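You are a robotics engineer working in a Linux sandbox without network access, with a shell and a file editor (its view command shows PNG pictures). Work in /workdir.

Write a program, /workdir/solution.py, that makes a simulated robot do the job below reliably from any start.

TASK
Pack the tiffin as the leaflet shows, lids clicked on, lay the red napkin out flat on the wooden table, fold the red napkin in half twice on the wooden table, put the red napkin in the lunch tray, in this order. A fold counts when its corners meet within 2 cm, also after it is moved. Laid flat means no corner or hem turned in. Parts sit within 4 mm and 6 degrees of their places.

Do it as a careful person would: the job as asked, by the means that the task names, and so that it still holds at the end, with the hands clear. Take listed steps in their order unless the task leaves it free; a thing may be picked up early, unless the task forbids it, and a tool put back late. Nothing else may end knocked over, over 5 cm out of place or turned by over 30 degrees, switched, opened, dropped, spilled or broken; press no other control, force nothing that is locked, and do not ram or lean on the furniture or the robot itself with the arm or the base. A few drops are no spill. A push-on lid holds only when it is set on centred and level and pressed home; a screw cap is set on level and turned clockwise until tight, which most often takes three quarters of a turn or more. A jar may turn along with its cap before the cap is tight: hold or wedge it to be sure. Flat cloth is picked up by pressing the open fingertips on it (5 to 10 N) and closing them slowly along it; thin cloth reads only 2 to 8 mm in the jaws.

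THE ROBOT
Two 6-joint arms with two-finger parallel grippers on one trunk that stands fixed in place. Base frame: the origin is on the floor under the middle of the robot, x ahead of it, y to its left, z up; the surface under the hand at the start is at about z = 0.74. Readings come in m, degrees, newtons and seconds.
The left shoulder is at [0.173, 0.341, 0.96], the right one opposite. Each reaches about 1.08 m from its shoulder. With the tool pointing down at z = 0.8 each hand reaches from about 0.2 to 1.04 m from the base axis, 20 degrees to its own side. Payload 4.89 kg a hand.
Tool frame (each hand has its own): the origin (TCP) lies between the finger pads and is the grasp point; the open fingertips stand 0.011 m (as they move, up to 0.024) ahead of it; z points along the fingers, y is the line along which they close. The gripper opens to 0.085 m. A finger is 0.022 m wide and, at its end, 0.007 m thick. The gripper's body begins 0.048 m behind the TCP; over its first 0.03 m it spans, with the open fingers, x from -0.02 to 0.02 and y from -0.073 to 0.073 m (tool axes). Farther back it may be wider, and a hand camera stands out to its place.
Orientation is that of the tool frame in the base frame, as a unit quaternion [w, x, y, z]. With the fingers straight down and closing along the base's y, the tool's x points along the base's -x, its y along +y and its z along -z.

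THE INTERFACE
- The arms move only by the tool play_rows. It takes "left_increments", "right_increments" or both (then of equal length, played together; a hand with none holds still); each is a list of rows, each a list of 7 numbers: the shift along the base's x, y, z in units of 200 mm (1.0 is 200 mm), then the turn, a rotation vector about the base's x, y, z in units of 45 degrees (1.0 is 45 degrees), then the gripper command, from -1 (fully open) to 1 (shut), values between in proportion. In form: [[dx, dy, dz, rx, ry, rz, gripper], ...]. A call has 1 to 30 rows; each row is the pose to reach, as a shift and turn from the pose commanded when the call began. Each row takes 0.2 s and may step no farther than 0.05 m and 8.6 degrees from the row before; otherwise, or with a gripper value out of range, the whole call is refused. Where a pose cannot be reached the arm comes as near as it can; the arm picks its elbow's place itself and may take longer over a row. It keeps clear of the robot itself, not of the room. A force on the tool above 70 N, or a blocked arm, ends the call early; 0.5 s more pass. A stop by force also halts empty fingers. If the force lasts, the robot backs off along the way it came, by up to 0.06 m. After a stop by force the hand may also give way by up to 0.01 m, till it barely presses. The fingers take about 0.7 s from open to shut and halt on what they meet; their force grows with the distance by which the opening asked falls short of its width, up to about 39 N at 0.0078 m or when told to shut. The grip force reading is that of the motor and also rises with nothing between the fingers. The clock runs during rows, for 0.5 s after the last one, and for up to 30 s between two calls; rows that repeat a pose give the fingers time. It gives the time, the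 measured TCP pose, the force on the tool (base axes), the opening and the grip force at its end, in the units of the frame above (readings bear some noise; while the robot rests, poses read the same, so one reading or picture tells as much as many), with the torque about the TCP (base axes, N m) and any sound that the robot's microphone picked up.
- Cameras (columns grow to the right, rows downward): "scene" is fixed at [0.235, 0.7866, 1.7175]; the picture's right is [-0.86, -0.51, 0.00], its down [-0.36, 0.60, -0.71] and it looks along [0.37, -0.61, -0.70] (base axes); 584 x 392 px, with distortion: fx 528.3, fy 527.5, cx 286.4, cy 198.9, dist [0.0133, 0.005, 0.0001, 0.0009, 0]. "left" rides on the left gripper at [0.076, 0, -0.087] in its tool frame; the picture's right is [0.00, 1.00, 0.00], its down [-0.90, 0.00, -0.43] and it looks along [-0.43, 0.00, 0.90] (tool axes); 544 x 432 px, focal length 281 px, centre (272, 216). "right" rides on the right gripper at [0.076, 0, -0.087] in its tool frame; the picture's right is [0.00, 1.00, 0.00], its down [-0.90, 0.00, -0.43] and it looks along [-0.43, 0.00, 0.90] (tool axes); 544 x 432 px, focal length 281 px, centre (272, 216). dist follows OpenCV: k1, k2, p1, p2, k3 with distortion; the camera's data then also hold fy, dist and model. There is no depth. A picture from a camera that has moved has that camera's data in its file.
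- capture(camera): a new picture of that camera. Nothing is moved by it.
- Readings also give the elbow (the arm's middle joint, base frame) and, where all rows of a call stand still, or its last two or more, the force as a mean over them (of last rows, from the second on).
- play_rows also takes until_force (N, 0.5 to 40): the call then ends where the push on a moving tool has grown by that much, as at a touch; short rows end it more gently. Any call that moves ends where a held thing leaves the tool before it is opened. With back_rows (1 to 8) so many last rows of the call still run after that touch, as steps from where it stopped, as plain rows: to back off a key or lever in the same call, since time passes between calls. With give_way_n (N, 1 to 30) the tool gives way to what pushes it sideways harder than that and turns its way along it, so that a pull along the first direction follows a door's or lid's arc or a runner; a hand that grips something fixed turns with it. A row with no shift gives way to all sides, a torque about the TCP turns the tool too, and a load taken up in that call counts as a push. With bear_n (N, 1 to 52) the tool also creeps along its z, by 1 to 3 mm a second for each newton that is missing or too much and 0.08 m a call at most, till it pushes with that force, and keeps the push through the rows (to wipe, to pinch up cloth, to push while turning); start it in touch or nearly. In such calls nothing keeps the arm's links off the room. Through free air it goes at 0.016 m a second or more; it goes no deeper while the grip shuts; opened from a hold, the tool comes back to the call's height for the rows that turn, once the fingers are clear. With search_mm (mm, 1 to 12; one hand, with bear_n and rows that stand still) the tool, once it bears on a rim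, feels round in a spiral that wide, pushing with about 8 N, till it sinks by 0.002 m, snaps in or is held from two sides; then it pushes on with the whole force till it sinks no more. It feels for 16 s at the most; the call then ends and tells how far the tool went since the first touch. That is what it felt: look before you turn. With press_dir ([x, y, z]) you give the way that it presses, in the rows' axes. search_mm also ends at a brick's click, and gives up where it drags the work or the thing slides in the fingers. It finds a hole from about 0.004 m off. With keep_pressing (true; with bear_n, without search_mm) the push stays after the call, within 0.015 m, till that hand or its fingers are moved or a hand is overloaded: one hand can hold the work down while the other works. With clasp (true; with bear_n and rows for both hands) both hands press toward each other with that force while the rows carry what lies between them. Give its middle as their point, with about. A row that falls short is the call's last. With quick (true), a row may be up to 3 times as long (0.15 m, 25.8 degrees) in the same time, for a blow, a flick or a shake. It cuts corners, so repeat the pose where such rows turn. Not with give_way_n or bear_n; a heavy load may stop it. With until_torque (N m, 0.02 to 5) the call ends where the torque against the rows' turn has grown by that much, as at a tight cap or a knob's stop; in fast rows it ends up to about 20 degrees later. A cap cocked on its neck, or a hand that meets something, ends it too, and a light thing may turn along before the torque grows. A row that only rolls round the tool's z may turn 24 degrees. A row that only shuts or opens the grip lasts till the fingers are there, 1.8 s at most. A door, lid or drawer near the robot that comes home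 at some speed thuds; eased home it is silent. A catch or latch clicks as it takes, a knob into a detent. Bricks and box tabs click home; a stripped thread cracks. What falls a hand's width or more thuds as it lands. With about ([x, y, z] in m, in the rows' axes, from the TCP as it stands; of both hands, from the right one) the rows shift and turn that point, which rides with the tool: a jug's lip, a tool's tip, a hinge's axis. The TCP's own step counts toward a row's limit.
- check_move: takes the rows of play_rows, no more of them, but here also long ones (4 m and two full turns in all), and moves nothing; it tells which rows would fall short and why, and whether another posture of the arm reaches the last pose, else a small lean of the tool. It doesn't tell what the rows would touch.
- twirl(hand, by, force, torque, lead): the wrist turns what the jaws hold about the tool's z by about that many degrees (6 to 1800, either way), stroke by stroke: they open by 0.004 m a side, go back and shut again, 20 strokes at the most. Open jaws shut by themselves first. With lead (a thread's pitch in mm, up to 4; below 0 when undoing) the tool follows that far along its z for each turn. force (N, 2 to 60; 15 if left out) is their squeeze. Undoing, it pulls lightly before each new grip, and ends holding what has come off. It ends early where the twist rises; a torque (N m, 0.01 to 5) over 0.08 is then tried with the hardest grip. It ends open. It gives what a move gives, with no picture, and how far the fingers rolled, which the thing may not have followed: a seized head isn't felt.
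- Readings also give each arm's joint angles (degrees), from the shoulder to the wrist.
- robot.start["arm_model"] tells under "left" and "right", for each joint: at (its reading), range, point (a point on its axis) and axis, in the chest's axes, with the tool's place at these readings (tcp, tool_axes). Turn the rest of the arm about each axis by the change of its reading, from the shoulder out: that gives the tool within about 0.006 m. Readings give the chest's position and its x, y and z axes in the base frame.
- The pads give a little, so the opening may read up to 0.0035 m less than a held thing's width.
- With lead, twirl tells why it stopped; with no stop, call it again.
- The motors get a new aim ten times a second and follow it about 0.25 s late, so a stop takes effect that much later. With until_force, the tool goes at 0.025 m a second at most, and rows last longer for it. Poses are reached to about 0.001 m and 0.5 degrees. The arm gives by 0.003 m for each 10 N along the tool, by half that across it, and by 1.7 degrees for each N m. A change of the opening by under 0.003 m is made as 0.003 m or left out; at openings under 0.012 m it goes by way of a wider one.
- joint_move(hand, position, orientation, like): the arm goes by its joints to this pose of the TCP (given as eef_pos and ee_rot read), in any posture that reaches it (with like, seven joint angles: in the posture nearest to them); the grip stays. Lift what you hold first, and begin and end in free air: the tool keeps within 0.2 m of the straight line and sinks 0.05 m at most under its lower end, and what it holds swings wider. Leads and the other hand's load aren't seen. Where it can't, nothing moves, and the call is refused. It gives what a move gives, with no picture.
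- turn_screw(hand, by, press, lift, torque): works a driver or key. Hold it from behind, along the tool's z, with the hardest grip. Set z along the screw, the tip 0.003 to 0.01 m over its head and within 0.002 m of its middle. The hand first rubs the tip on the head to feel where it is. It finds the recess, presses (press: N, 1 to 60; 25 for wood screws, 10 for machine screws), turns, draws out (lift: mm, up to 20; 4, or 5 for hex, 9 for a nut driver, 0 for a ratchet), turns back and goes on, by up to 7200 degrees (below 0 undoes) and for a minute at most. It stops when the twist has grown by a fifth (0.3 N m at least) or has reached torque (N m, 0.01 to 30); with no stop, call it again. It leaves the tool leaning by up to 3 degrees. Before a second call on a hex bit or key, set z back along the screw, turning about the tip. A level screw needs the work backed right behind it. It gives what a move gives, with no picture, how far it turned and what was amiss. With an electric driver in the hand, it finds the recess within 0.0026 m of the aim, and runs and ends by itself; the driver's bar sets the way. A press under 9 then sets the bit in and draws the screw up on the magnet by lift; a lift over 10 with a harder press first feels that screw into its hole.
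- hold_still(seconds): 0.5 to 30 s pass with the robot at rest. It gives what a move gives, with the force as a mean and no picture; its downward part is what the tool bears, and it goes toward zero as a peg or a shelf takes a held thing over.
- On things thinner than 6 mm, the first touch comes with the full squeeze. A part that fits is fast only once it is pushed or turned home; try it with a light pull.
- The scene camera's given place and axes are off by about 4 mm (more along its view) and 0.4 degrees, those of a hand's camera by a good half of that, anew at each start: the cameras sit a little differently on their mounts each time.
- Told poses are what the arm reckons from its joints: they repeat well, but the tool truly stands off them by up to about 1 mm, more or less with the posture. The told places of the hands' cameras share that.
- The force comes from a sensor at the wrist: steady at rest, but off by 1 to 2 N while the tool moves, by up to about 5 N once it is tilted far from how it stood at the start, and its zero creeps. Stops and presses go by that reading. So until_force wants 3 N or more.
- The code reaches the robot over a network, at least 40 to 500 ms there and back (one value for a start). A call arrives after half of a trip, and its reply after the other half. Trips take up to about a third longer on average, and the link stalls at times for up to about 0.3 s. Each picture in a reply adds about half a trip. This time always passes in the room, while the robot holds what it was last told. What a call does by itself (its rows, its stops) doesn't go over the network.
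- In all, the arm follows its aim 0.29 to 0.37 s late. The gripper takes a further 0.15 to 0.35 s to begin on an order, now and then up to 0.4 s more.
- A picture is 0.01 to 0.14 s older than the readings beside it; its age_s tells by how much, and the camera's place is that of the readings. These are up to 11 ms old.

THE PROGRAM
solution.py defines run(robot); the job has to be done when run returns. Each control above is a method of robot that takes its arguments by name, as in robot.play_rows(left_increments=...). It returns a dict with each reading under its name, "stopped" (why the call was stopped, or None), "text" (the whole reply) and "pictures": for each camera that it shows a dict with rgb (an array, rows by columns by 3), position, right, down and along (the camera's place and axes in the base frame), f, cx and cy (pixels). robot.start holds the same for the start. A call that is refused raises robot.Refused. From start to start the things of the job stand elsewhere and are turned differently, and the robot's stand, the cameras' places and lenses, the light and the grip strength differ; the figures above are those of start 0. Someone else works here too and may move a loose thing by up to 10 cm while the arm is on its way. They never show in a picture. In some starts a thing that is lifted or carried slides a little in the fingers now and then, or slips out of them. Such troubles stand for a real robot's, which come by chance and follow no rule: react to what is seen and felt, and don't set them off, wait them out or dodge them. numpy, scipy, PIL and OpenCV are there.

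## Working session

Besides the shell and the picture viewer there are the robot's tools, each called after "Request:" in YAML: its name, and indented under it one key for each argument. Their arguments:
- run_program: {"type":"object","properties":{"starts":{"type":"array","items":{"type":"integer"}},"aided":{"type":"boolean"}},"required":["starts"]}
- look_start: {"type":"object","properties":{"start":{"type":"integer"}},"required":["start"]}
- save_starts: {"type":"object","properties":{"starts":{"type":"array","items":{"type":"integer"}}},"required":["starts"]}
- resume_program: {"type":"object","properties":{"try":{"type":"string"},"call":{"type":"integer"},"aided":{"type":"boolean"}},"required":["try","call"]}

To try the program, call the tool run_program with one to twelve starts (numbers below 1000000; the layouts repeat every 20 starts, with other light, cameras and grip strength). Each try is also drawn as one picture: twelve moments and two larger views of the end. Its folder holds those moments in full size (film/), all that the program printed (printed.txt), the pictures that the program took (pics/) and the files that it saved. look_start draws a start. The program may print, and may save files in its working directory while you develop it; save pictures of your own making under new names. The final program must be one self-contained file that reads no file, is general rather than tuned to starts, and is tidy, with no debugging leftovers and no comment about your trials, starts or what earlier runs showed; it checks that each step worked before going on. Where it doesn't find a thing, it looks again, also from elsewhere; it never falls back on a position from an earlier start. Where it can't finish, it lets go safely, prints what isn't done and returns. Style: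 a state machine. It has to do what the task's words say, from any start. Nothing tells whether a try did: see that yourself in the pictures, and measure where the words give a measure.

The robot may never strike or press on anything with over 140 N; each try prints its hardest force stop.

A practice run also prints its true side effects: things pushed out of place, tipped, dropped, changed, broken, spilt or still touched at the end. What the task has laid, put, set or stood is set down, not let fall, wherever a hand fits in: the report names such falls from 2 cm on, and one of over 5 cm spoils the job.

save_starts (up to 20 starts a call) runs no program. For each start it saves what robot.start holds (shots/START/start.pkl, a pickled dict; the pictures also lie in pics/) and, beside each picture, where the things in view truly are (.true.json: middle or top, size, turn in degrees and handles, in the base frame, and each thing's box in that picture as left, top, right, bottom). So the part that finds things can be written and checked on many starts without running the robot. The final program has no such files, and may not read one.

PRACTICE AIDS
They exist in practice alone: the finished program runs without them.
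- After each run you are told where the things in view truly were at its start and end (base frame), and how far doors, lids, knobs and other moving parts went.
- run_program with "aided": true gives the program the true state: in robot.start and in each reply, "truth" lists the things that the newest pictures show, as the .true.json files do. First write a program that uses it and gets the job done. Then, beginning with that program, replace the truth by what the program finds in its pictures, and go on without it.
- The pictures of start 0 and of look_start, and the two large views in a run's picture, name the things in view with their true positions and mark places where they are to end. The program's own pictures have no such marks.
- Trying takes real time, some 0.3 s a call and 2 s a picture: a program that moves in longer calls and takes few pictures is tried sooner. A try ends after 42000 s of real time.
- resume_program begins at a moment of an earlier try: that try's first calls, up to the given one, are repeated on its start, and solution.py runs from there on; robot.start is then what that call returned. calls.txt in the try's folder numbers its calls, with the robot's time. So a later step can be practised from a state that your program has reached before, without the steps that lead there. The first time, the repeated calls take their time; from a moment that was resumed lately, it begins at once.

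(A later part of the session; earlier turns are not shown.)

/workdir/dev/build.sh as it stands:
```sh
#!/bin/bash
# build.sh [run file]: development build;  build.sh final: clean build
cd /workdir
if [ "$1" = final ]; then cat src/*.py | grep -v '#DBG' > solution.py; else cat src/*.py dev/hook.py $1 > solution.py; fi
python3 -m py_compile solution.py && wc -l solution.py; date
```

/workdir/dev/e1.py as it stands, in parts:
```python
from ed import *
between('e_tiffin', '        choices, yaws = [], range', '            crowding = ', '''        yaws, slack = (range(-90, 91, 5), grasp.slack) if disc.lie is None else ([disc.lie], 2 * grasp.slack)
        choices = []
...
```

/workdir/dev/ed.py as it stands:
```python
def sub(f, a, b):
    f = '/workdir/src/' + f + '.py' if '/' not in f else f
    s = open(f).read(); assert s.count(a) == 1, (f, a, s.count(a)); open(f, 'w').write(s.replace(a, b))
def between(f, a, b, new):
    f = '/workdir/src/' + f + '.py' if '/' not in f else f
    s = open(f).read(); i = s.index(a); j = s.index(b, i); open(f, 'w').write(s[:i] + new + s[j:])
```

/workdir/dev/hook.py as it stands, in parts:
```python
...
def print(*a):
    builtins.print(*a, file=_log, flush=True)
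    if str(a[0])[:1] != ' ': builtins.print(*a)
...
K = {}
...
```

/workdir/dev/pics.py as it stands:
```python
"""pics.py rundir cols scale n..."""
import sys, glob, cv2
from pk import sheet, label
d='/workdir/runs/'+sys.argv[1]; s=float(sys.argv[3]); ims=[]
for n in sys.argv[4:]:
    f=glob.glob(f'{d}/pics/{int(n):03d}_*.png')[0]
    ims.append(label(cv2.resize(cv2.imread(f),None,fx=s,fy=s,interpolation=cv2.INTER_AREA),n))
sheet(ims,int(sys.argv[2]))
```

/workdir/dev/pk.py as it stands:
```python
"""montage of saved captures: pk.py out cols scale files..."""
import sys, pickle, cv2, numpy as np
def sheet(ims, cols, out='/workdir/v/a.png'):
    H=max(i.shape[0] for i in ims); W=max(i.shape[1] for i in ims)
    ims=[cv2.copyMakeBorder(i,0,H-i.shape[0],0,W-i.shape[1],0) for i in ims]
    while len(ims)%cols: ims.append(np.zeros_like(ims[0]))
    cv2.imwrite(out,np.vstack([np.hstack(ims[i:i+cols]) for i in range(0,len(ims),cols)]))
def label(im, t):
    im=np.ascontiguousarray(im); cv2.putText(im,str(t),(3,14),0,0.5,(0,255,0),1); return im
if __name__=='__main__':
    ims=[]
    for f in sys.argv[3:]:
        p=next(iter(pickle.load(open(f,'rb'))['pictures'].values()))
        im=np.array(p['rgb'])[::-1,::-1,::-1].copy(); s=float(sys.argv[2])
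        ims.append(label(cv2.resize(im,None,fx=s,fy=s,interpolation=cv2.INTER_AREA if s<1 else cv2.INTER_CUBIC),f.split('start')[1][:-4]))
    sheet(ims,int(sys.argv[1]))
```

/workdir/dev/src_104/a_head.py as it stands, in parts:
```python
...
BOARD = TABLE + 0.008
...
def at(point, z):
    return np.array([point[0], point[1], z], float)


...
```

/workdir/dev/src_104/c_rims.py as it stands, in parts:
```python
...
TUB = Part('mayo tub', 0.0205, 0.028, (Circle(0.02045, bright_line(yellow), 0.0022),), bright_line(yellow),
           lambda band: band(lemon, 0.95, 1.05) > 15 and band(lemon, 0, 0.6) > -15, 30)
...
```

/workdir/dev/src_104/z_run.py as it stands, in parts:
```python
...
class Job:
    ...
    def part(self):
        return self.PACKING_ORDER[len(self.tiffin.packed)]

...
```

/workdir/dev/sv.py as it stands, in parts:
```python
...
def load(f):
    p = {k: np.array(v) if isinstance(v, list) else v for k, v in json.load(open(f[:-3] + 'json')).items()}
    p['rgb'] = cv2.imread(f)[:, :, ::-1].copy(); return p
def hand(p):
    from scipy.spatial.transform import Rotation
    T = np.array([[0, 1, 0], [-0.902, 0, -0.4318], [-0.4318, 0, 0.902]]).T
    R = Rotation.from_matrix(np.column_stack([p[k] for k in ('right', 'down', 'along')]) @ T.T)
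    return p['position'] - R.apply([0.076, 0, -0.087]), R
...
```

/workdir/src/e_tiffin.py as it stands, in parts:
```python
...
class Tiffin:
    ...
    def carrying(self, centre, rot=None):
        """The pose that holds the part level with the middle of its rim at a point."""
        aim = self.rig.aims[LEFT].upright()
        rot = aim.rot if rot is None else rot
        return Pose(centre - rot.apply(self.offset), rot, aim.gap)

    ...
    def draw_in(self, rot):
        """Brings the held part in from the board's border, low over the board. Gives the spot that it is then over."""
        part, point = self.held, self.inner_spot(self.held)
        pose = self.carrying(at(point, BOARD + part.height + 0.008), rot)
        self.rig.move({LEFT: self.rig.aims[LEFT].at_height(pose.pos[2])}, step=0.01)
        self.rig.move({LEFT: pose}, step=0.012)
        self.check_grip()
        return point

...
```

```bash
cd /workdir && cp solution.py dev/solution_105.py && rm -rf dev/src_105 && cp -r src dev/src_105; grep -n -i "force\b\|stop\|thud" runs/105_start283/calls.txt | grep -v "until" | cut -c1-330 | head -20; ls runs/105_start283; head -3 runs/105_start283/calls.txt | cut -c1-400
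```

```text
calls.txt
film
film.png
pics
printed.txt
solution.py
1 1.2 s play_rows
2 2.6 s play_rows
3 2.9 s capture
```

View /workdir/runs/105_start284/film.png

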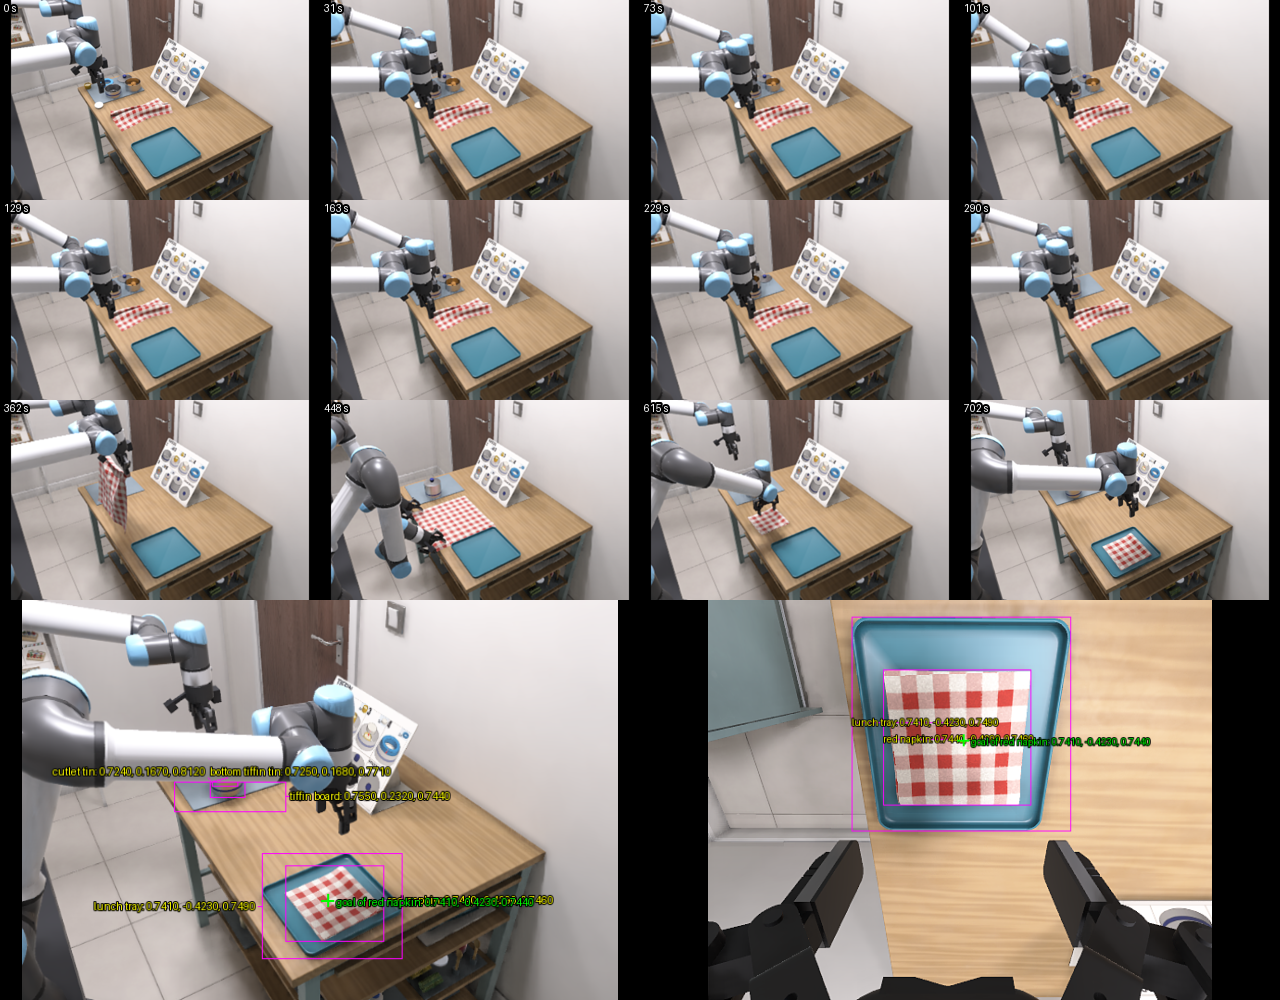

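```bash
cd /workdir && grep -v "play_rows$\|capture$\|check_move$" runs/105_start283/calls.txt | head -20; cd dev; python3 - <<'E'
from sv import *
np.set_printoptions(precision=3, suppress=True)
for f in sorted(glob.glob('/workdir/runs/105_start283/pics/*_left.png'))[:75]:
    t, R = hand(load(f)); print(f[-12:-9], t, round(R.as_euler('zyx', degrees=True)[0]), end=' | ')
E
```

```text
000 [0.523 0.199 1.098] 180 | 003 [0.52  0.269 1.1  ] 180 | 006 [0.575 0.207 1.08 ] -180 | 008 [0.721 0.192 0.878] 110 | 011 [0.739 0.159 0.878] -170 | 013 [0.709 0.135 0.879] -90 | 016 [0.577 0.14  0.878] -110 | 018 [0.597 0.178 0.878] 160 | 021 [0.454 0.097 0.857] -110 | 023 [0.455 0.097 0.857] 160 | 028 [0.46  0.096 0.779] 180 | 040 [0.489 0.126 0.857] -110 | 043 [0.508 0.164 0.857] 160 | 047 [0.479 0.153 0.783] -180 | 052 [0.576 0.169 0.844] -180 | 056 [0.576 0.169 0.788] -180 | 062 [0.585 0.141 0.859] -110 | 065 [0.605 0.179 0.859] 160 | 066 [0.605 0.179 0.859] 160 | 068 [0.437 0.221 0.847] -110 | 071 [0.438 0.22  0.847] 160 | 076 [0.442 0.222 0.772] 180 | 085 [0.603 0.158 0.874] -160 | 088 [0.587 0.197 0.874] 110 | 090 [0.442 0.222 0.843] -160 | 093 [0.444 0.222 0.844] 110 | 098 [0.479 0.226 0.773] 180 | 102 [0.576 0.169 0.833] -180 | 106 [0.576 0.17  0.798] -180 | 112 [0.604 0.158 0.864] -160 | 114 [0.587 0.197 0.864] 110 | 115 [0.587 0.197 0.864] 110 | 124 [0.574 0.297 0.85 ] -160 | 126 [0.576 0.298 0.85 ] 110 | 131 [0.581 0.301 0.784] -180 | 136 [0.577 0.169 0.844] -180 | 139 [0.577 0.169 0.81 ] -180 | 144 [0.604 0.158 0.851] -160 | 146 [0.587 0.197 0.851] 110 | 147 [0.587 0.197 0.851] 110 | 149 [0.742 0.158 0.878] -160 | 152 [0.725 0.197 0.879] 110 | 155 [0.714 0.118 0.804] -180 | 164 [0.548 0.317 0.99 ] -100 | 167 [0.69  0.267 0.99 ] -40 | 169 [0.439 0.232 0.99 ] -155 | 171 [0.551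 0.022 0.99 ] 100 | 173 [0.691 0.073 0.99 ] 40 | 176 [0.439 0.105 0.99 ] 155 | 178 [0.596 0.148 0.874] -135 | 180 [0.597 0.19  0.874] 135 | 183 [0.734 0.148 0.878] -135 | 185 [0.735 0.19  0.878] 135 | 188 [0.706 0.123 0.804] 180 | 193 [0.575 0.223 0.864] 180 | 200 [0.596 0.148 0.917] -135 | 202 [0.598 0.19  0.916] 135 | 204 [0.707 0.296 0.881] -135 | 206 [0.708 0.296 0.882] 135 | 211 [0.713 0.298 0.791] 180 | 215 [0.575 0.273 0.889] -180 | 222 [0.597 0.147 0.919] -135 | 224 [0.598 0.19  0.919] 135 | 236 [ 0.468 -0.108  1.013] -180 | 238 [ 0.549 -0.108  1.013] -180 | 240 [ 0.633 -0.108  1.013] -180 | 243 [ 0.789 -0.029  0.796] -180 | 252 [ 0.549 -0.108  1.014] 180 | 254 [ 0.632 -0.108  1.013] 180 | 257 [0.771 0.041 0.796] 164 | 279 [ 0.549 -0.109  1.014] 180 | 281 [ 0.632 -0.108  1.014] 180 | 284 [0.452 0.031 0.797] 180 | 293 [ 0.549 -0.108  1.014] -180 | 295 [ 0.633 -0.108  1.014] 180 | 
```

```bash
cd /workdir && sed -n '26,42p;74,86p;153,165p' runs/105_start283/calls.txt | tr '\n' ';'; cd dev; python3 pics.py 105_start283 3 0.9 21 23 28 40 43 47 76 85 90; ls ../runs/105_start283/film
```

```text
26 51.0 s play_rows;27 52.8 s play_rows;28 55.2 s play_rows;29 57.5 s play_rows;30 58.6 s play_rows;31 61.4 s play_rows;32 61.8 s capture;33 65.2 s play_rows;34 65.5 s capture;35 67.7 s play_rows;36 70.8 s play_rows;37 71.1 s capture;38 73.4 s play_rows;39 75.2 s play_rows;40 77.2 s play_rows;41 77.5 s capture;42 78.9 s play_rows;74 136.4 s capture;75 140.2 s play_rows;76 141.4 s play_rows;77 144.3 s play_rows;78 144.7 s capture;79 147.0 s play_rows;80 148.8 s play_rows;81 151.0 s play_rows;82 151.3 s capture;83 152.7 s play_rows;84 156.4 s play_rows;85 156.8 s capture;86 159.2 s play_rows;153 286.7 s capture;154 289.6 s play_rows;155 292.9 s play_rows;156 293.2 s capture;157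 295.5 s play_rows;158 297.3 s play_rows;159 300.1 s play_rows;160 300.4 s capture;161 302.7 s play_rows;162 305.6 s play_rows;163 307.8 s play_rows;164 310.0 s play_rows;165 312.1 s play_rows;00_0s.png
01_34s.png
02_71s.png
03_96s.png
04_144s.png
05_179s.png
06_251s.png
07_312s.png
08_431s.png
09_537s.png
10_697s.png
11_764s.png
```

View /workdir/v/a.png

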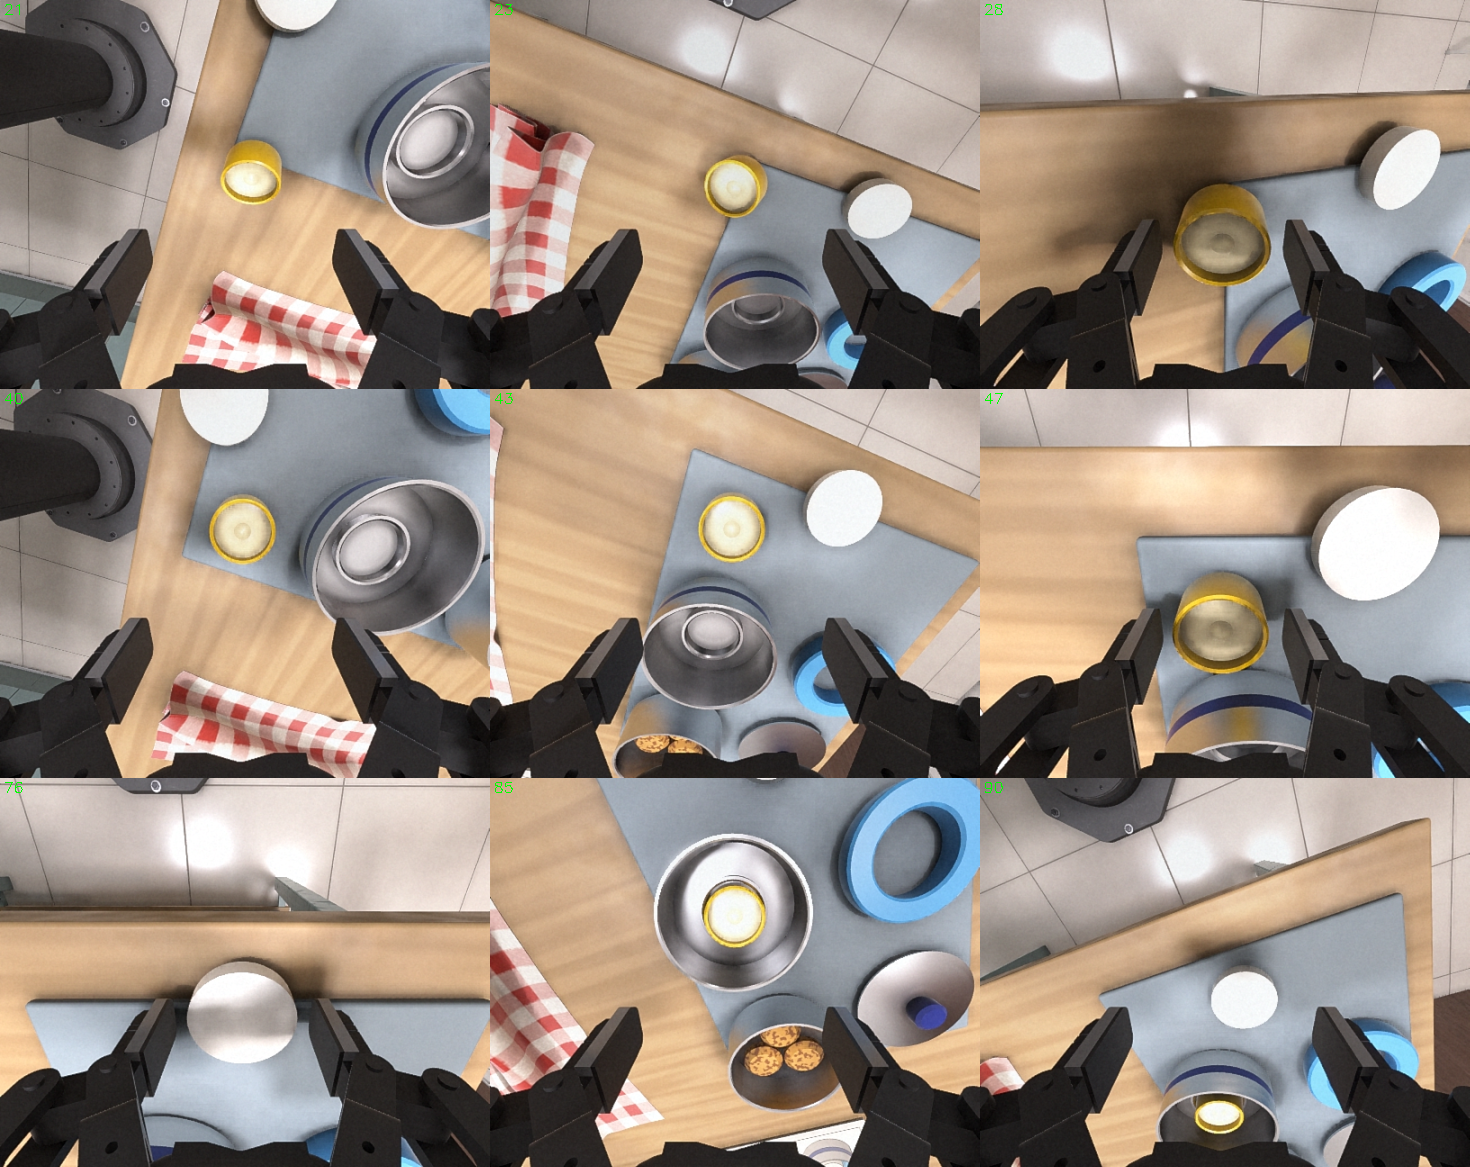

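```bash
cd /workdir && cat dev/hook.py; echo ------; cat dev/y.py; echo -----; grep -n capture runs/105_start283/calls.txt | sed -n '18,24p'; sed -n '84,100p' runs/105_start283/calls.txt
```

```text
# ---- development hooks
import pickle, builtins
np.set_printoptions(precision=1, suppress=True, linewidth=200)
_log = open('log.txt', 'w'); _n = [0]; _truth = {}
def print(*a):
    builtins.print(*a, file=_log, flush=True)
    if str(a[0])[:1] != ' ': builtins.print(*a)
def _tr(r):
    t = r.get('truth') or []
    if isinstance(t, dict): t = t.get('things', t)
    _truth.update({x['name']: x for x in t})
def keep(rig, hand, reply):
    _n[0] += 1; _tr(reply); c = rig.cameras[hand]
    pickle.dump(dict(reply, mount=c.mount, wood_sum=c.wood_sum, state={k: v for k, v in rig.readings.items() if k not in ('pictures', 'arm_model')}), open(f'cap_{_n[0]:03d}.pkl', 'wb'))
    print(f'  pic {_n[0]} {hand}')
def played(rig, goals, options):
    l = rig.readings; _tr(l)
    for h in goals:
        print(f"      t={l['time_s']} {h[0]} p={l[h+'_eef_pos']} e={(rig.pos(h)-goals[h].pos)*1000} F={l[h+'_contact_force']} g={l[h+'_finger_gap']}/{l[h+'_finger_force']}", {k: v for k, v in options.items() if k != 'press_dir'} or '', l.get('heard', ''), (l['stopped'] or '')[10:85], 'REACH' if 'out of reach' in l['text'] else '')
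_N = {'bottom tin': ('bottom tiffin tin', .023), 'mayo tub': ('mini mayo tub', .014), 'tub lid': ('white tub lid', .0052), 'cooling ring': ('cooling ring', .0085), 'cutlet tin': ('cutlet tin', .025), 'tiffin lid': ('tiffin lid', -.009)}
def report(rig, tag, part, disc, share):
    n, h = _N[part.name]; t = _truth.get(n)
    print(f'  {tag} {part.name} {disc.centre*1000} tilt {disc.tilt:.1f} share {share:.2f}', f"ERR {(disc.centre-h*disc.axis-t['centre'])*1000} truetilt {t['tilt']}" if t else '')
K = {}
def _corners(n):
    t = _truth.get('red napkin')
    if not t or 'own_corners' not in t: return ''
    c = np.array(t['own_corners']); o = ((c - at(n.spot(0), TABLE)) * 1000).round().astype(int)
    d = np.linalg.norm(c[:, None] - c[None], axis=-1) * 1000
    return ' '.join(f'{x},{y},{z}' for x, y, z in o) + f" top {round(t['top_z']*1000-740)} open {t['lies_open']}" + (f' SPREAD {d.max():.0f}' if d.max() < 100 else f' PAIRS {d[0,3]:.0f} {d[1,2]:.0f}' if d[0, 3] < 80 else f' DIAG {d[0,2]-d[1,3]:.0f}')
def seen(n):
    s = n.sheet; o = ((s.corners - n.spot(0)) * 1000).round().astype(int)
    print(' SEEN', ' '.join(f'{x},{y}' for x, y, z in o), f'share {s.share:.3f} skew {s.skew*1000:.0f} sides', (s.sides * 1000).round(), 'dents', (s.dents * 1000).round(), '| TRUE', _corners(n), 'pic', _n[0], 'call', _calls[0])
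    im = np.nan_to_num(s.colours).clip(0, 255).astype(np.uint8)[:, :, ::-1].copy()
    px = lambda p: np.round((np.array(p) - s.grid[0, 0])[:, 1::-1] / PLAN_STEP).astype(np.int32)
    cv2.polylines(im, [px(s.outline)], True, (0, 160, 0)); cv2.polylines(im, [px(s.corners)], True, (255, 0, 0))
    for p in px(_truth.get('red napkin', {}).get('own_corners', np.zeros((0, 3)))): cv2.circle(im, tuple(map(int, p)), 2, (0, 0, 0), -1)
    cv2.imwrite(f'sheet_{_n[0]:03d}.png', im[::-1, ::-1])
def peek(n, tag, hands):
    if not K.get('peek'): return
    for h in hands: n.rig.look(h)
    if not hands: _tr(n.rig.robot.capture(camera='scene'))
    print(' PEEK', tag, _corners(n), 'gaps', n.rig.gap(LEFT), n.rig.gap(RIGHT), 'pic', _n[0], 'call', _calls[0])
_calls = [0]
def counted(robot):
    for name in ('play_rows', 'capture', 'check_move'):
        def wrap(f):
            def g(**k): _calls[0] += 1; return f(**k)
            return g
        setattr(robot, name, wrap(getattr(robot, name)))
def which(robot): return {0.2096: 9, 0.5448: 5, 0.2069: 206, 0.2097: 200, 0.2143: 201, 0.2506: 42, 0.1626: 209, -0.1028: 1, 0.09: 203, 0.1205: 51, 0.362: 210, 0.0341: 47, 0.3495: 211, 0.3895: 48, 0.3841: 202, 0.4197: 17, 0.2274: 208, 0.4218: 205, 0.4542: 18, 0.133: 207, 0.2441: 43, 0.1469: 204, 0.0981: 4, 0.0651: 46, 0.2115: 3, 0.3585: 64, 0.0306: 69, 0.2701: 39, 0.3058: 23, -0.1702: 33, -0.0284: 8, 0.5448: 5, 0.4197: 17, 0.1765: 35, 0.0581: 26, 0.1958: 27, 0.1079: 21, 0.2096: 9, 0.0339: 2, 0.135: 70, 0.4273: 90, 0.093: 11, 0.5177: 25, 0.2513: 13, 0.0393: 6, -0.0524: 14, 0.367: 19, 0.1769: 130, 0.0385: 65, 0.1119: 29, 0.2447: 30, -0.1339: 49, 0.3687: 24, -0.0639: 36, 0.3896: 41, 0.1422: 7, 0.235: 0, 0.1196: 150, 0.3465: 31, 0.3197: 44, 0.3795: 22, 0.1325: 20, 0.466: 110, 0.1327: 10, 0.4542: 18, 0.1878: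 15, 0.1576: 32, 0.3656: 45, 0.2177: 37, 0.3796: 12, 0.2148: 16, 0.1229: 50, 0.0981: 4, 0.1634: 38, 0.2137: 61, -0.1028: 1, 0.1874: 28, 0.4662: 34}.get(round(float(robot.start['pictures']['scene']['position'][0]), 4))
def begin(job, robot):
    counted(robot); _tr(robot.start); setup(which(robot) if 'scene' in robot.start.get('pictures', {}) else None)
    job.tiffin.sides.rotate(-K.get('sides', 0)); print(' K', K.get('note', ''))
    if K.get('seed'):
        job.tiffin.places[TUB] = Disc(np.array([0.55, 0.3, BOARD + 0.028]), UP); job.failures[TUB] = 1
    if not K.get('napkin_only'): return State.SURVEY
    job.survey(); job.calibrate()
    while not job.tiffin.stand_tin(): pass
    job.tiffin.packed = [LID]
    return State.FIND_TRAY
def stop_here(job, state, visits):
    print(' STATE', state.name, len(job.tiffin.packed), job.rig.readings['time_s'], 'call', _calls[0])
    if state is State.FIND_TRAY: print(' MOUNT', job.rig.cameras[LEFT].mount.round(5).tolist())
    if len(job.tiffin.packed) >= K.get('until', 99): print('REACHED'); return True
    if visits > K.get('limit', {}).get(state.name, 99): print('STOPPED', state.name); return True
def peek2(t, tag, part):
    if not K.get('peek2'): return
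    t.rig.look(LEFT); x = _truth.get(_N[part.name][0])
    print(' PEEK', tag, x and (x['centre'], x['tilt']), 'gap', t.rig.gap(LEFT), 'pic', _n[0], 'call', _calls[0], t.rig.readings['left_joint angles'])
------

def setup(i):
    K.update(peek2=1, seed=1, limit=dict(FIND_TRAY=0, TURN_UPRIGHT=4, STAND_TIN=4), until=1)
-----
52:52 97.2 s capture
54:54 100.9 s capture
56:56 104.6 s capture
60:60 111.2 s capture
68:68 123.9 s capture
70:70 127.8 s capture
72:72 132.3 s capture
84 156.4 s play_rows
85 156.8 s capture
86 159.2 s play_rows
87 161.1 s play_rows
88 162.3 s play_rows
89 163.9 s play_rows
90 164.3 s capture
91 167.8 s play_rows
92 168.1 s capture
93 170.0 s capture
94 172.9 s play_rows
95 174.3 s play_rows
96 177.2 s play_rows
97 179.3 s play_rows
98 181.5 s play_rows
99 183.1 s play_rows
100 183.4 s capture
```

```bash
cd /workdir && sed -n '58,69p' runs/105_start283/calls.txt; sed -i 's/wood_sum=c.wood_sum, //' dev/hook.py && cat > dev/y.py <<'E'

def setup(i):
    K.update(limit=dict(FIND_TRAY=0), until=2)
E
dev/build.sh dev/y.py
```

```text
58 107.9 s play_rows
59 110.9 s play_rows
60 111.2 s capture
61 113.9 s play_rows
62 115.2 s play_rows
63 117.7 s play_rows
64 119.3 s play_rows
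65 120.5 s play_rows
66 121.7 s play_rows
67 123.6 s play_rows
68 123.9 s capture
69 127.5 s play_rows
2101 solution.py
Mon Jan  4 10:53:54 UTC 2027
```

Request:
run_program:
  starts: [283]
  aided: true

```text
start 283: the program ran to its end; ended at 150 s after 82 calls; force stops 0; side effects: none; picture: runs/106_start283/film.png
truly, at the start (base frame, m): bottom tiffin tin middle [0.576, 0.169, 0.771], turned -90.0 degrees; mini mayo tub middle [0.46, 0.103, 0.76], turned 32.0 degrees; cooling ring middle [0.581, 0.301, 0.758], turned -90.0 degrees; cutlet tin middle [0.714, 0.169, 0.773], turned -90.0 degrees; white tub lid middle [0.443, 0.223, 0.755], turned 40.0 degrees; tiffin lid middle [0.714, 0.299, 0.765], turned -90.0 degrees; red napkin middle [0.634, -0.093, 0.754], its own corners [[0.801, -0.009, 0.741], [0.794, -0.189, 0.744], [0.469, -0.178, 0.741], [0.473, -0.013, 0.742]], 40% lying open; wooden table top [0.792, -0.095, 0.74], turned -90.0 degrees; lunch tray top [0.591, -0.423, 0.744], turned -90.0 degrees; lunch tray middle [0.591, -0.423, 0.749], turned -90.0 degrees; tiffin board middle [0.606, 0.233, 0.744], turned -90.0 degrees
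truly, at the end (base frame, m): bottom tiffin tin middle [0.576, 0.169, 0.771], turned -90.0 degrees; mini mayo tub middle [0.577, 0.169, 0.766], turned 33.0 degrees; cooling ring middle [0.581, 0.301, 0.758], turned -90.0 degrees; cutlet tin middle [0.714, 0.169, 0.773], turned -90.0 degrees; white tub lid middle [0.577, 0.169, 0.779], turned 40.0 degrees; tiffin lid middle [0.714, 0.299, 0.765], turned -90.0 degrees; red napkin middle [0.634, -0.093, 0.754], its own corners [[0.801, -0.009, 0.741], [0.794, -0.189, 0.744], [0.469, -0.178, 0.741], [0.473, -0.013, 0.742]], 40% lying open; lunch tray top [0.591, -0.423, 0.744], turned -90.0 degrees; tiffin board middle [0.606, 0.233, 0.744], turned -90.0 degrees; lunch tray middle [0.591, -0.423, 0.749], turned -90.0 degrees; tiffin leaflet middle [0.981, 0.025, 0.873], turned -90.0 degrees
REACHED
```

```bash
cd /workdir && sed -n '/STATE PUT_PART 1/,/STATE FIND_PART 1/p' runs/106_start283/log.txt | cut -c1-220 | head -24; grep "measure tub lid" runs/106_start283/log.txt; cat > solution.py <<'E'
def run(robot):
    s = robot.start
    print(s['stopped'], {k: s[k] for k in s if k.startswith('left') and 'joint' not in k and 'elbow' not in k}, s.get('heard'))
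    r = robot.capture(camera='left')
    t = r['truth']; t = t.get('things', t) if isinstance(t, dict) else t
    print([(x['name'], x['centre'], x.get('tilt')) for x in t if 'tub' in x['name'] or 'board' in x['name']])
E
```

```text
 STATE PUT_PART 1 103.6 call 56
      t=106.1 l p=[0.4425, 0.223, 0.8386] e=[ 0.1 -0.5  0.4] F=[0.4, 0.3, -0.1] g=0.0659/0.1    
      t=107.3 l p=[0.4421, 0.2232, 0.8175] e=[-0.3 -0.3 -0.2] F=[0.9, 0.2, -0.3] g=0.0659/0.1    
      t=110.3 l p=[0.4419, 0.2235, 0.7728] e=[-0.5  0.   0.1] F=[0.4, 0.4, 0.4] g=0.0659/0.1 {'until_force': 4.0}   
  pic 21 left
  follow [ 0.1 -0.1 -0.1] tub lid [442.5 223.4 760.4] tilt 0.1 share 0.93 ERR [-0.5  0.4  0.2] truetilt 0
      t=113.3 l p=[0.442, 0.2235, 0.773] e=[-0.4  0.   0.3] F=[0.4, 0.4, 0.7] g=0.0511/17.5    
      t=114.6 l p=[0.4417, 0.2238, 0.7805] e=[-0.7  0.3 -0.1] F=[0.0, -0.2, -0.2] g=0.0511/17.7    
      t=116.3 l p=[0.4867, 0.2236, 0.7808] e=[-0.4  0.1  0.2] F=[0.3, -0.2, -0.2] g=0.0511/17.2    
      t=117.9 l p=[0.4865, 0.2236, 0.8329] e=[-0.6  0.1  0.1] F=[0.6, 0.4, 0.5] g=0.0511/17.4    
      t=120.0 l p=[0.5753, 0.1685, 0.8327] e=[-0.2 -0.6 -0.1] F=[0.3, 0.2, -0.2] g=0.0511/18.4    
  pic 22 left
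  hold [ 0.3  0.6 -0.4] tub lid [576.  169.1 819.8] tilt 0.6 share 0.92 ERR [0.  0.1 0.6] truetilt 0
  follow [-0.2  0.3  0.2] bottom tin [575.7 169.4 794.2] tilt 0.1 share 0.87 ERR [-0.4  0.4  0.2] truetilt 0
      t=121.8 l p=[0.576, 0.1694, 0.8328] e=[-0.3 -0.3 -0.4] F=[0.5, 0.0, 0.1] g=0.0511/17.7    
      t=125.5 l p=[0.5762, 0.1696, 0.7983] e=[-0.1 -0.1  8.9] F=[0.4, -0.2, 0.9] g=0.0511/17.8 {'until_force': 4.0}   row 14 (left hand): the force on the tool changed by as much as was asked; 
   short 0.9 True
  pic 23 left
  follow [ 0.   0.3 -0. ] bottom tin [575.9 169.4 794. ] tilt 0.1 share 0.89 ERR [-0.2  0.3 -0. ] truetilt 0
      t=128.0 l p=[0.5762, 0.1696, 0.7983] e=[0. 0. 0.] F=[0.5, 0.0, 0.3] g=0.0596/0.0    
      t=130.0 l p=[0.5757, 0.1696, 0.8332] e=[-0.3  0.  -0.1] F=[0.6, 0.2, -0.7] g=0.0596/0.1    
 STATE FIND_PART 1 130.0 call 71
  measure tub lid [442.4 223.5 760.4] tilt 0.4 share 0.97 ERR [-0.6  0.5  0.2] truetilt 0
  measure tub lid [577.1 169.8 785.5] tilt 0.1 share 0.75 ERR [ 0.1 -0.2  0.3] truetilt 0
```

Request:
resume_program:
  try: "105_start283"
  call: 63
  aided: true

```text
start 283: the program ran to its end; ended at 118 s after 1 calls; force stops 1, the hardest at 70 N; side effects: tiffin pot lid is still touched; picture: runs/107_start283/film.png
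truly, at the start (base frame, m): bottom tiffin tin middle [0.576, 0.169, 0.771], turned -90.0 degrees; mini mayo tub middle [0.46, 0.103, 0.76], turned 32.0 degrees; cooling ring middle [0.581, 0.301, 0.758], turned -90.0 degrees; cutlet tin middle [0.714, 0.169, 0.773], turned -90.0 degrees; white tub lid middle [0.443, 0.223, 0.755], turned 40.0 degrees; tiffin lid middle [0.714, 0.299, 0.765], turned -90.0 degrees; red napkin middle [0.634, -0.093, 0.754], its own corners [[0.801, -0.009, 0.741], [0.794, -0.189, 0.744], [0.469, -0.178, 0.741], [0.473, -0.013, 0.742]], 40% lying open; wooden table top [0.792, -0.095, 0.74], turned -90.0 degrees; lunch tray top [0.591, -0.423, 0.744], turned -90.0 degrees; lunch tray middle [0.591, -0.423, 0.749], turned -90.0 degrees; tiffin board middle [0.606, 0.233, 0.744], turned -90.0 degrees
truly, at the end (base frame, m): bottom tiffin tin middle [0.576, 0.169, 0.771], turned -90.0 degrees; mini mayo tub middle [0.576, 0.17, 0.766], turned 33.0 degrees; cooling ring middle [0.581, 0.301, 0.758], turned -90.0 degrees; cutlet tin middle [0.714, 0.169, 0.773], turned -90.0 degrees; white tub lid middle [0.48, 0.227, 0.755], turned 35.0 degrees; tiffin lid middle [0.714, 0.299, 0.765], turned -90.0 degrees; red napkin middle [0.634, -0.093, 0.754], its own corners [[0.801, -0.009, 0.741], [0.794, -0.189, 0.744], [0.469, -0.178, 0.741], [0.473, -0.013, 0.742]], 40% lying open; wooden table top [0.792, -0.095, 0.74], turned -90.0 degrees; lunch tray top [0.591, -0.423, 0.744], turned -90.0 degrees; tiffin board middle [0.606, 0.233, 0.744], turned -90.0 degrees; lunch tray middle [0.591, -0.423, 0.749], turned -90.0 degrees
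stopped in row 4 (left hand): the force on the tool passed its limit at 70 N (the readings are from after the stop); the commanded pose is now the measured one {'left_eef_pos': [0.4876, 0.2237, 0.7827], 'left_ee_rot': [-0.003, -0.002, 1.0, 0.007], 'left_contact_force': [1.2, -1.2, 4.3], 'left_wrist_torque': [-0.04, 0.08, -0.01], 'left_finger_gap': 0.0437, 'left_finger_force': 0.1} None
[('mini mayo tub', [0.576, 0.17, 0.766], 0), ('white tub lid', [0.48, 0.227, 0.755], 0), ('tiffin board', [0.606, 0.233, 0.744], 0)]
```

```bash
cd /workdir/dev && ls ../runs/107_start283/pics; python3 - <<'E'
import cv2, glob
from pk import sheet, label
sheet([cv2.resize(cv2.imread(f), None, fx=1.4, fy=1.4) for f in ['../runs/105_start283/pics/076_left.png', sorted(glob.glob('../runs/107_start283/pics/*left.png'))[-1]]], 2)
E
```

```text
082_left.json
082_left.png
```

View /workdir/v/a.png

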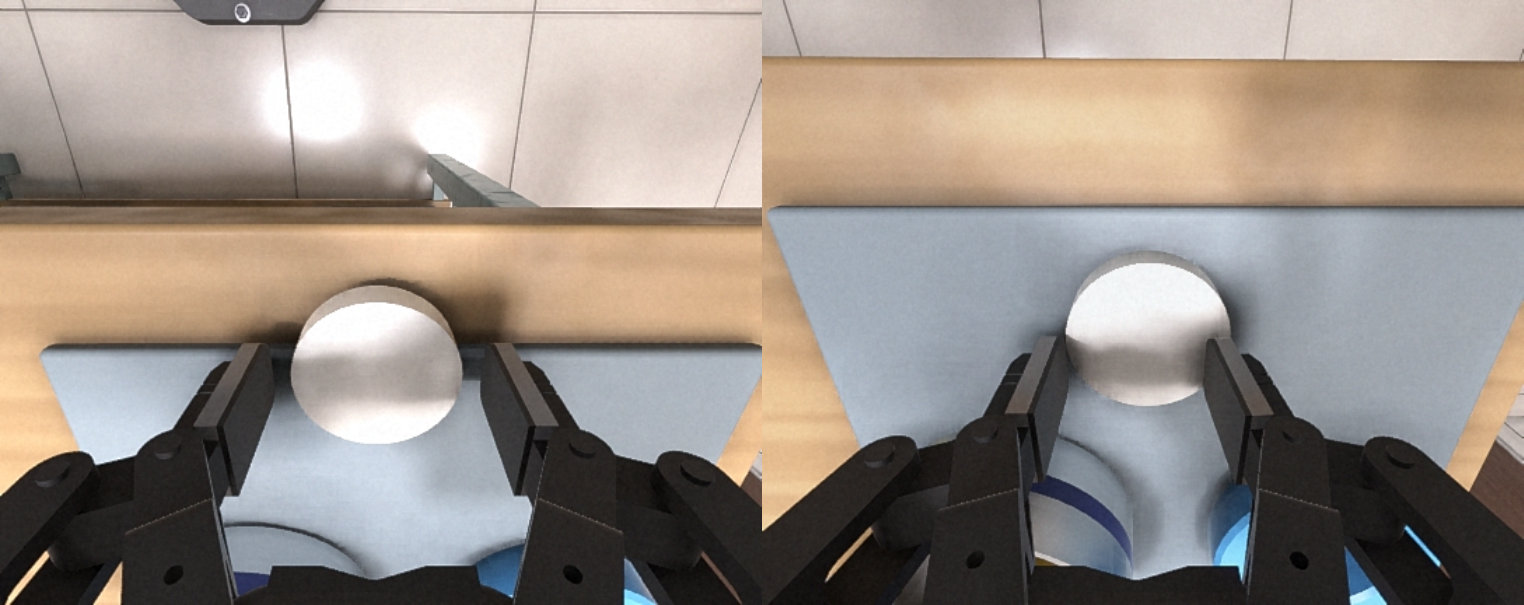

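Request:
resume_program:
  try: "105_start283"
  call: 62
  aided: true

```text
start 283: the program ran to its end; ended at 116 s after 1 calls; force stops 0; side effects: tiffin pot lid is still touched; picture: runs/108_start283/film.png
truly, at the start (base frame, m): bottom tiffin tin middle [0.576, 0.169, 0.771], turned -90.0 degrees; mini mayo tub middle [0.46, 0.103, 0.76], turned 32.0 degrees; cooling ring middle [0.581, 0.301, 0.758], turned -90.0 degrees; cutlet tin middle [0.714, 0.169, 0.773], turned -90.0 degrees; white tub lid middle [0.443, 0.223, 0.755], turned 40.0 degrees; tiffin lid middle [0.714, 0.299, 0.765], turned -90.0 degrees; red napkin middle [0.634, -0.093, 0.754], its own corners [[0.801, -0.009, 0.741], [0.794, -0.189, 0.744], [0.469, -0.178, 0.741], [0.473, -0.013, 0.742]], 40% lying open; wooden table top [0.792, -0.095, 0.74], turned -90.0 degrees; lunch tray top [0.591, -0.423, 0.744], turned -90.0 degrees; lunch tray middle [0.591, -0.423, 0.749], turned -90.0 degrees; tiffin board middle [0.606, 0.233, 0.744], turned -90.0 degrees
truly, at the end (base frame, m): bottom tiffin tin middle [0.576, 0.169, 0.771], turned -90.0 degrees; mini mayo tub middle [0.576, 0.17, 0.766], turned 33.0 degrees; cooling ring middle [0.581, 0.301, 0.758], turned -90.0 degrees; cutlet tin middle [0.714, 0.169, 0.773], turned -90.0 degrees; white tub lid middle [0.443, 0.223, 0.762], turned 40.0 degrees; tiffin lid middle [0.714, 0.299, 0.765], turned -90.0 degrees; red napkin middle [0.634, -0.093, 0.754], its own corners [[0.801, -0.009, 0.741], [0.794, -0.189, 0.744], [0.469, -0.178, 0.741], [0.473, -0.013, 0.742]], 40% lying open; wooden table top [0.792, -0.095, 0.74], turned -90.0 degrees; lunch tray top [0.591, -0.423, 0.744], turned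 -90.0 degrees; tiffin board middle [0.606, 0.233, 0.744], turned -90.0 degrees; lunch tray middle [0.591, -0.423, 0.749], turned -90.0 degrees
None {'left_eef_pos': [0.4424, 0.2231, 0.7795], 'left_ee_rot': [-0.001, -0.001, 1.0, 0.003], 'left_contact_force': [0.7, 0.2, -0.5], 'left_wrist_torque': [-0.04, 0.11, -0.01], 'left_finger_gap': 0.0511, 'left_finger_force': 18.0} None
[('mini mayo tub', [0.576, 0.17, 0.766], 0), ('white tub lid', [0.443, 0.223, 0.762], 0), ('tiffin board', [0.606, 0.233, 0.744], 0)]
```

```bash
cd /workdir/dev && python3 - <<'E'
from ed import *
sub('e_tiffin', '''        pose = self.carrying(at(point, BOARD + part.height + 0.008), rot)
''', '''        # Should the part slip, the fingertips must not be level with its top edge.
        pose = self.carrying(at(point, BOARD + part.height + (0.008 if part is TUB else 0.015)), rot)
''')
from sv import *
np.set_printoptions(precision=3, suppress=True)
for s, a, b in ((280, 8, 24), (281, 30, 56)):
  for f in sorted(glob.glob(f'/workdir/runs/105_start{s}/pics/*_left.png'))[a:b]:
    t, R = hand(load(f)); print(f[-12:-9], t, round(R.as_euler('zyx', degrees=True)[0]), end=' | ')
  print()
E
```

```text
021 [0.572 0.34  0.852] -110 | 023 [0.574 0.34  0.852] 160 | 027 [0.574 0.342 0.783] -180 | 032 [0.675 0.268 0.843] -180 | 039 [0.703 0.257 0.874] -160 | 042 [0.687 0.297 0.874] 110 | 044 [0.574 0.342 0.856] -160 | 047 [0.534 0.342 1.02 ] -180 | 050 [0.701 0.256 0.857] -160 | 052 [0.685 0.296 0.857] 110 | 053 [0.685 0.296 0.857] 110 | 056 [0.553 0.257 0.843] -160 | 059 [0.555 0.258 0.843] 110 | 064 [0.555 0.258 0.772] 180 | 072 [0.675 0.268 0.832] 180 | 076 [0.675 0.267 0.798] 180 | 
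112 [0.605 0.129 0.851] 161 | 113 [0.605 0.129 0.851] 161 | 116 [0.723 0.091 0.878] -110 | 118 [0.743 0.129 0.878] 160 | 122 [0.715 0.068 0.804] -180 | 126 [0.577 0.173 0.864] -180 | 134 [0.586 0.091 0.917] -110 | 136 [0.605 0.129 0.917] 160 | 138 [0.714 0.243 0.882] -110 | 141 [0.715 0.243 0.882] 160 | 145 [0.714 0.249 0.791] -180 | 150 [0.577 0.223 0.889] -180 | 159 [0.55  0.266 0.99 ] -100 | 162 [0.691 0.215 0.991] -40 | 164 [0.44  0.181 0.991] -155 | 166 [ 0.551 -0.029  0.99 ] 100 | 168 [0.692 0.022 0.991] 40 | 171 [0.441 0.054 0.99 ] 155 | 173 [0.604 0.107 0.917] -160 | 175 [0.588 0.146 0.917] 110 | 177 [0.684 0.211 0.883] -160 | 180 [0.685 0.212 0.882] 110 | 184 [0.685 0.211 0.792] 180 | 189 [0.577 0.223 0.891] 180 | 195 [0.604 0.107 0.92 ] -160 | 198 [0.588 0.146 0.919] 110 | 
```

```bash
cd /workdir/dev && python3 pics.py 105_start280 4 0.75 27 32 39 42 && cp ../v/a.png ../v/b.png && python3 pics.py 105_start281 4 0.75 136 145 150 173 && python3 -c "
import cv2, numpy as np
cv2.imwrite('../v/a.png', np.vstack([cv2.imread('../v/b.png'), cv2.imread('../v/a.png')]))"; sed -n '20,36p' ../runs/105_start280/calls.txt | tr '\n' ';'
```

```text
20 44.6 s play_rows;21 47.9 s play_rows;22 48.3 s capture;23 51.5 s play_rows;24 53.4 s play_rows;25 55.9 s play_rows;26 56.5 s capture;27 58.0 s play_rows;28 59.5 s play_rows;29 62.0 s play_rows;30 63.9 s play_rows;31 64.4 s capture;32 68.2 s play_rows;33 68.7 s capture;34 73.0 s play_rows;35 73.5 s capture;36 75.7 s play_rows;
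```

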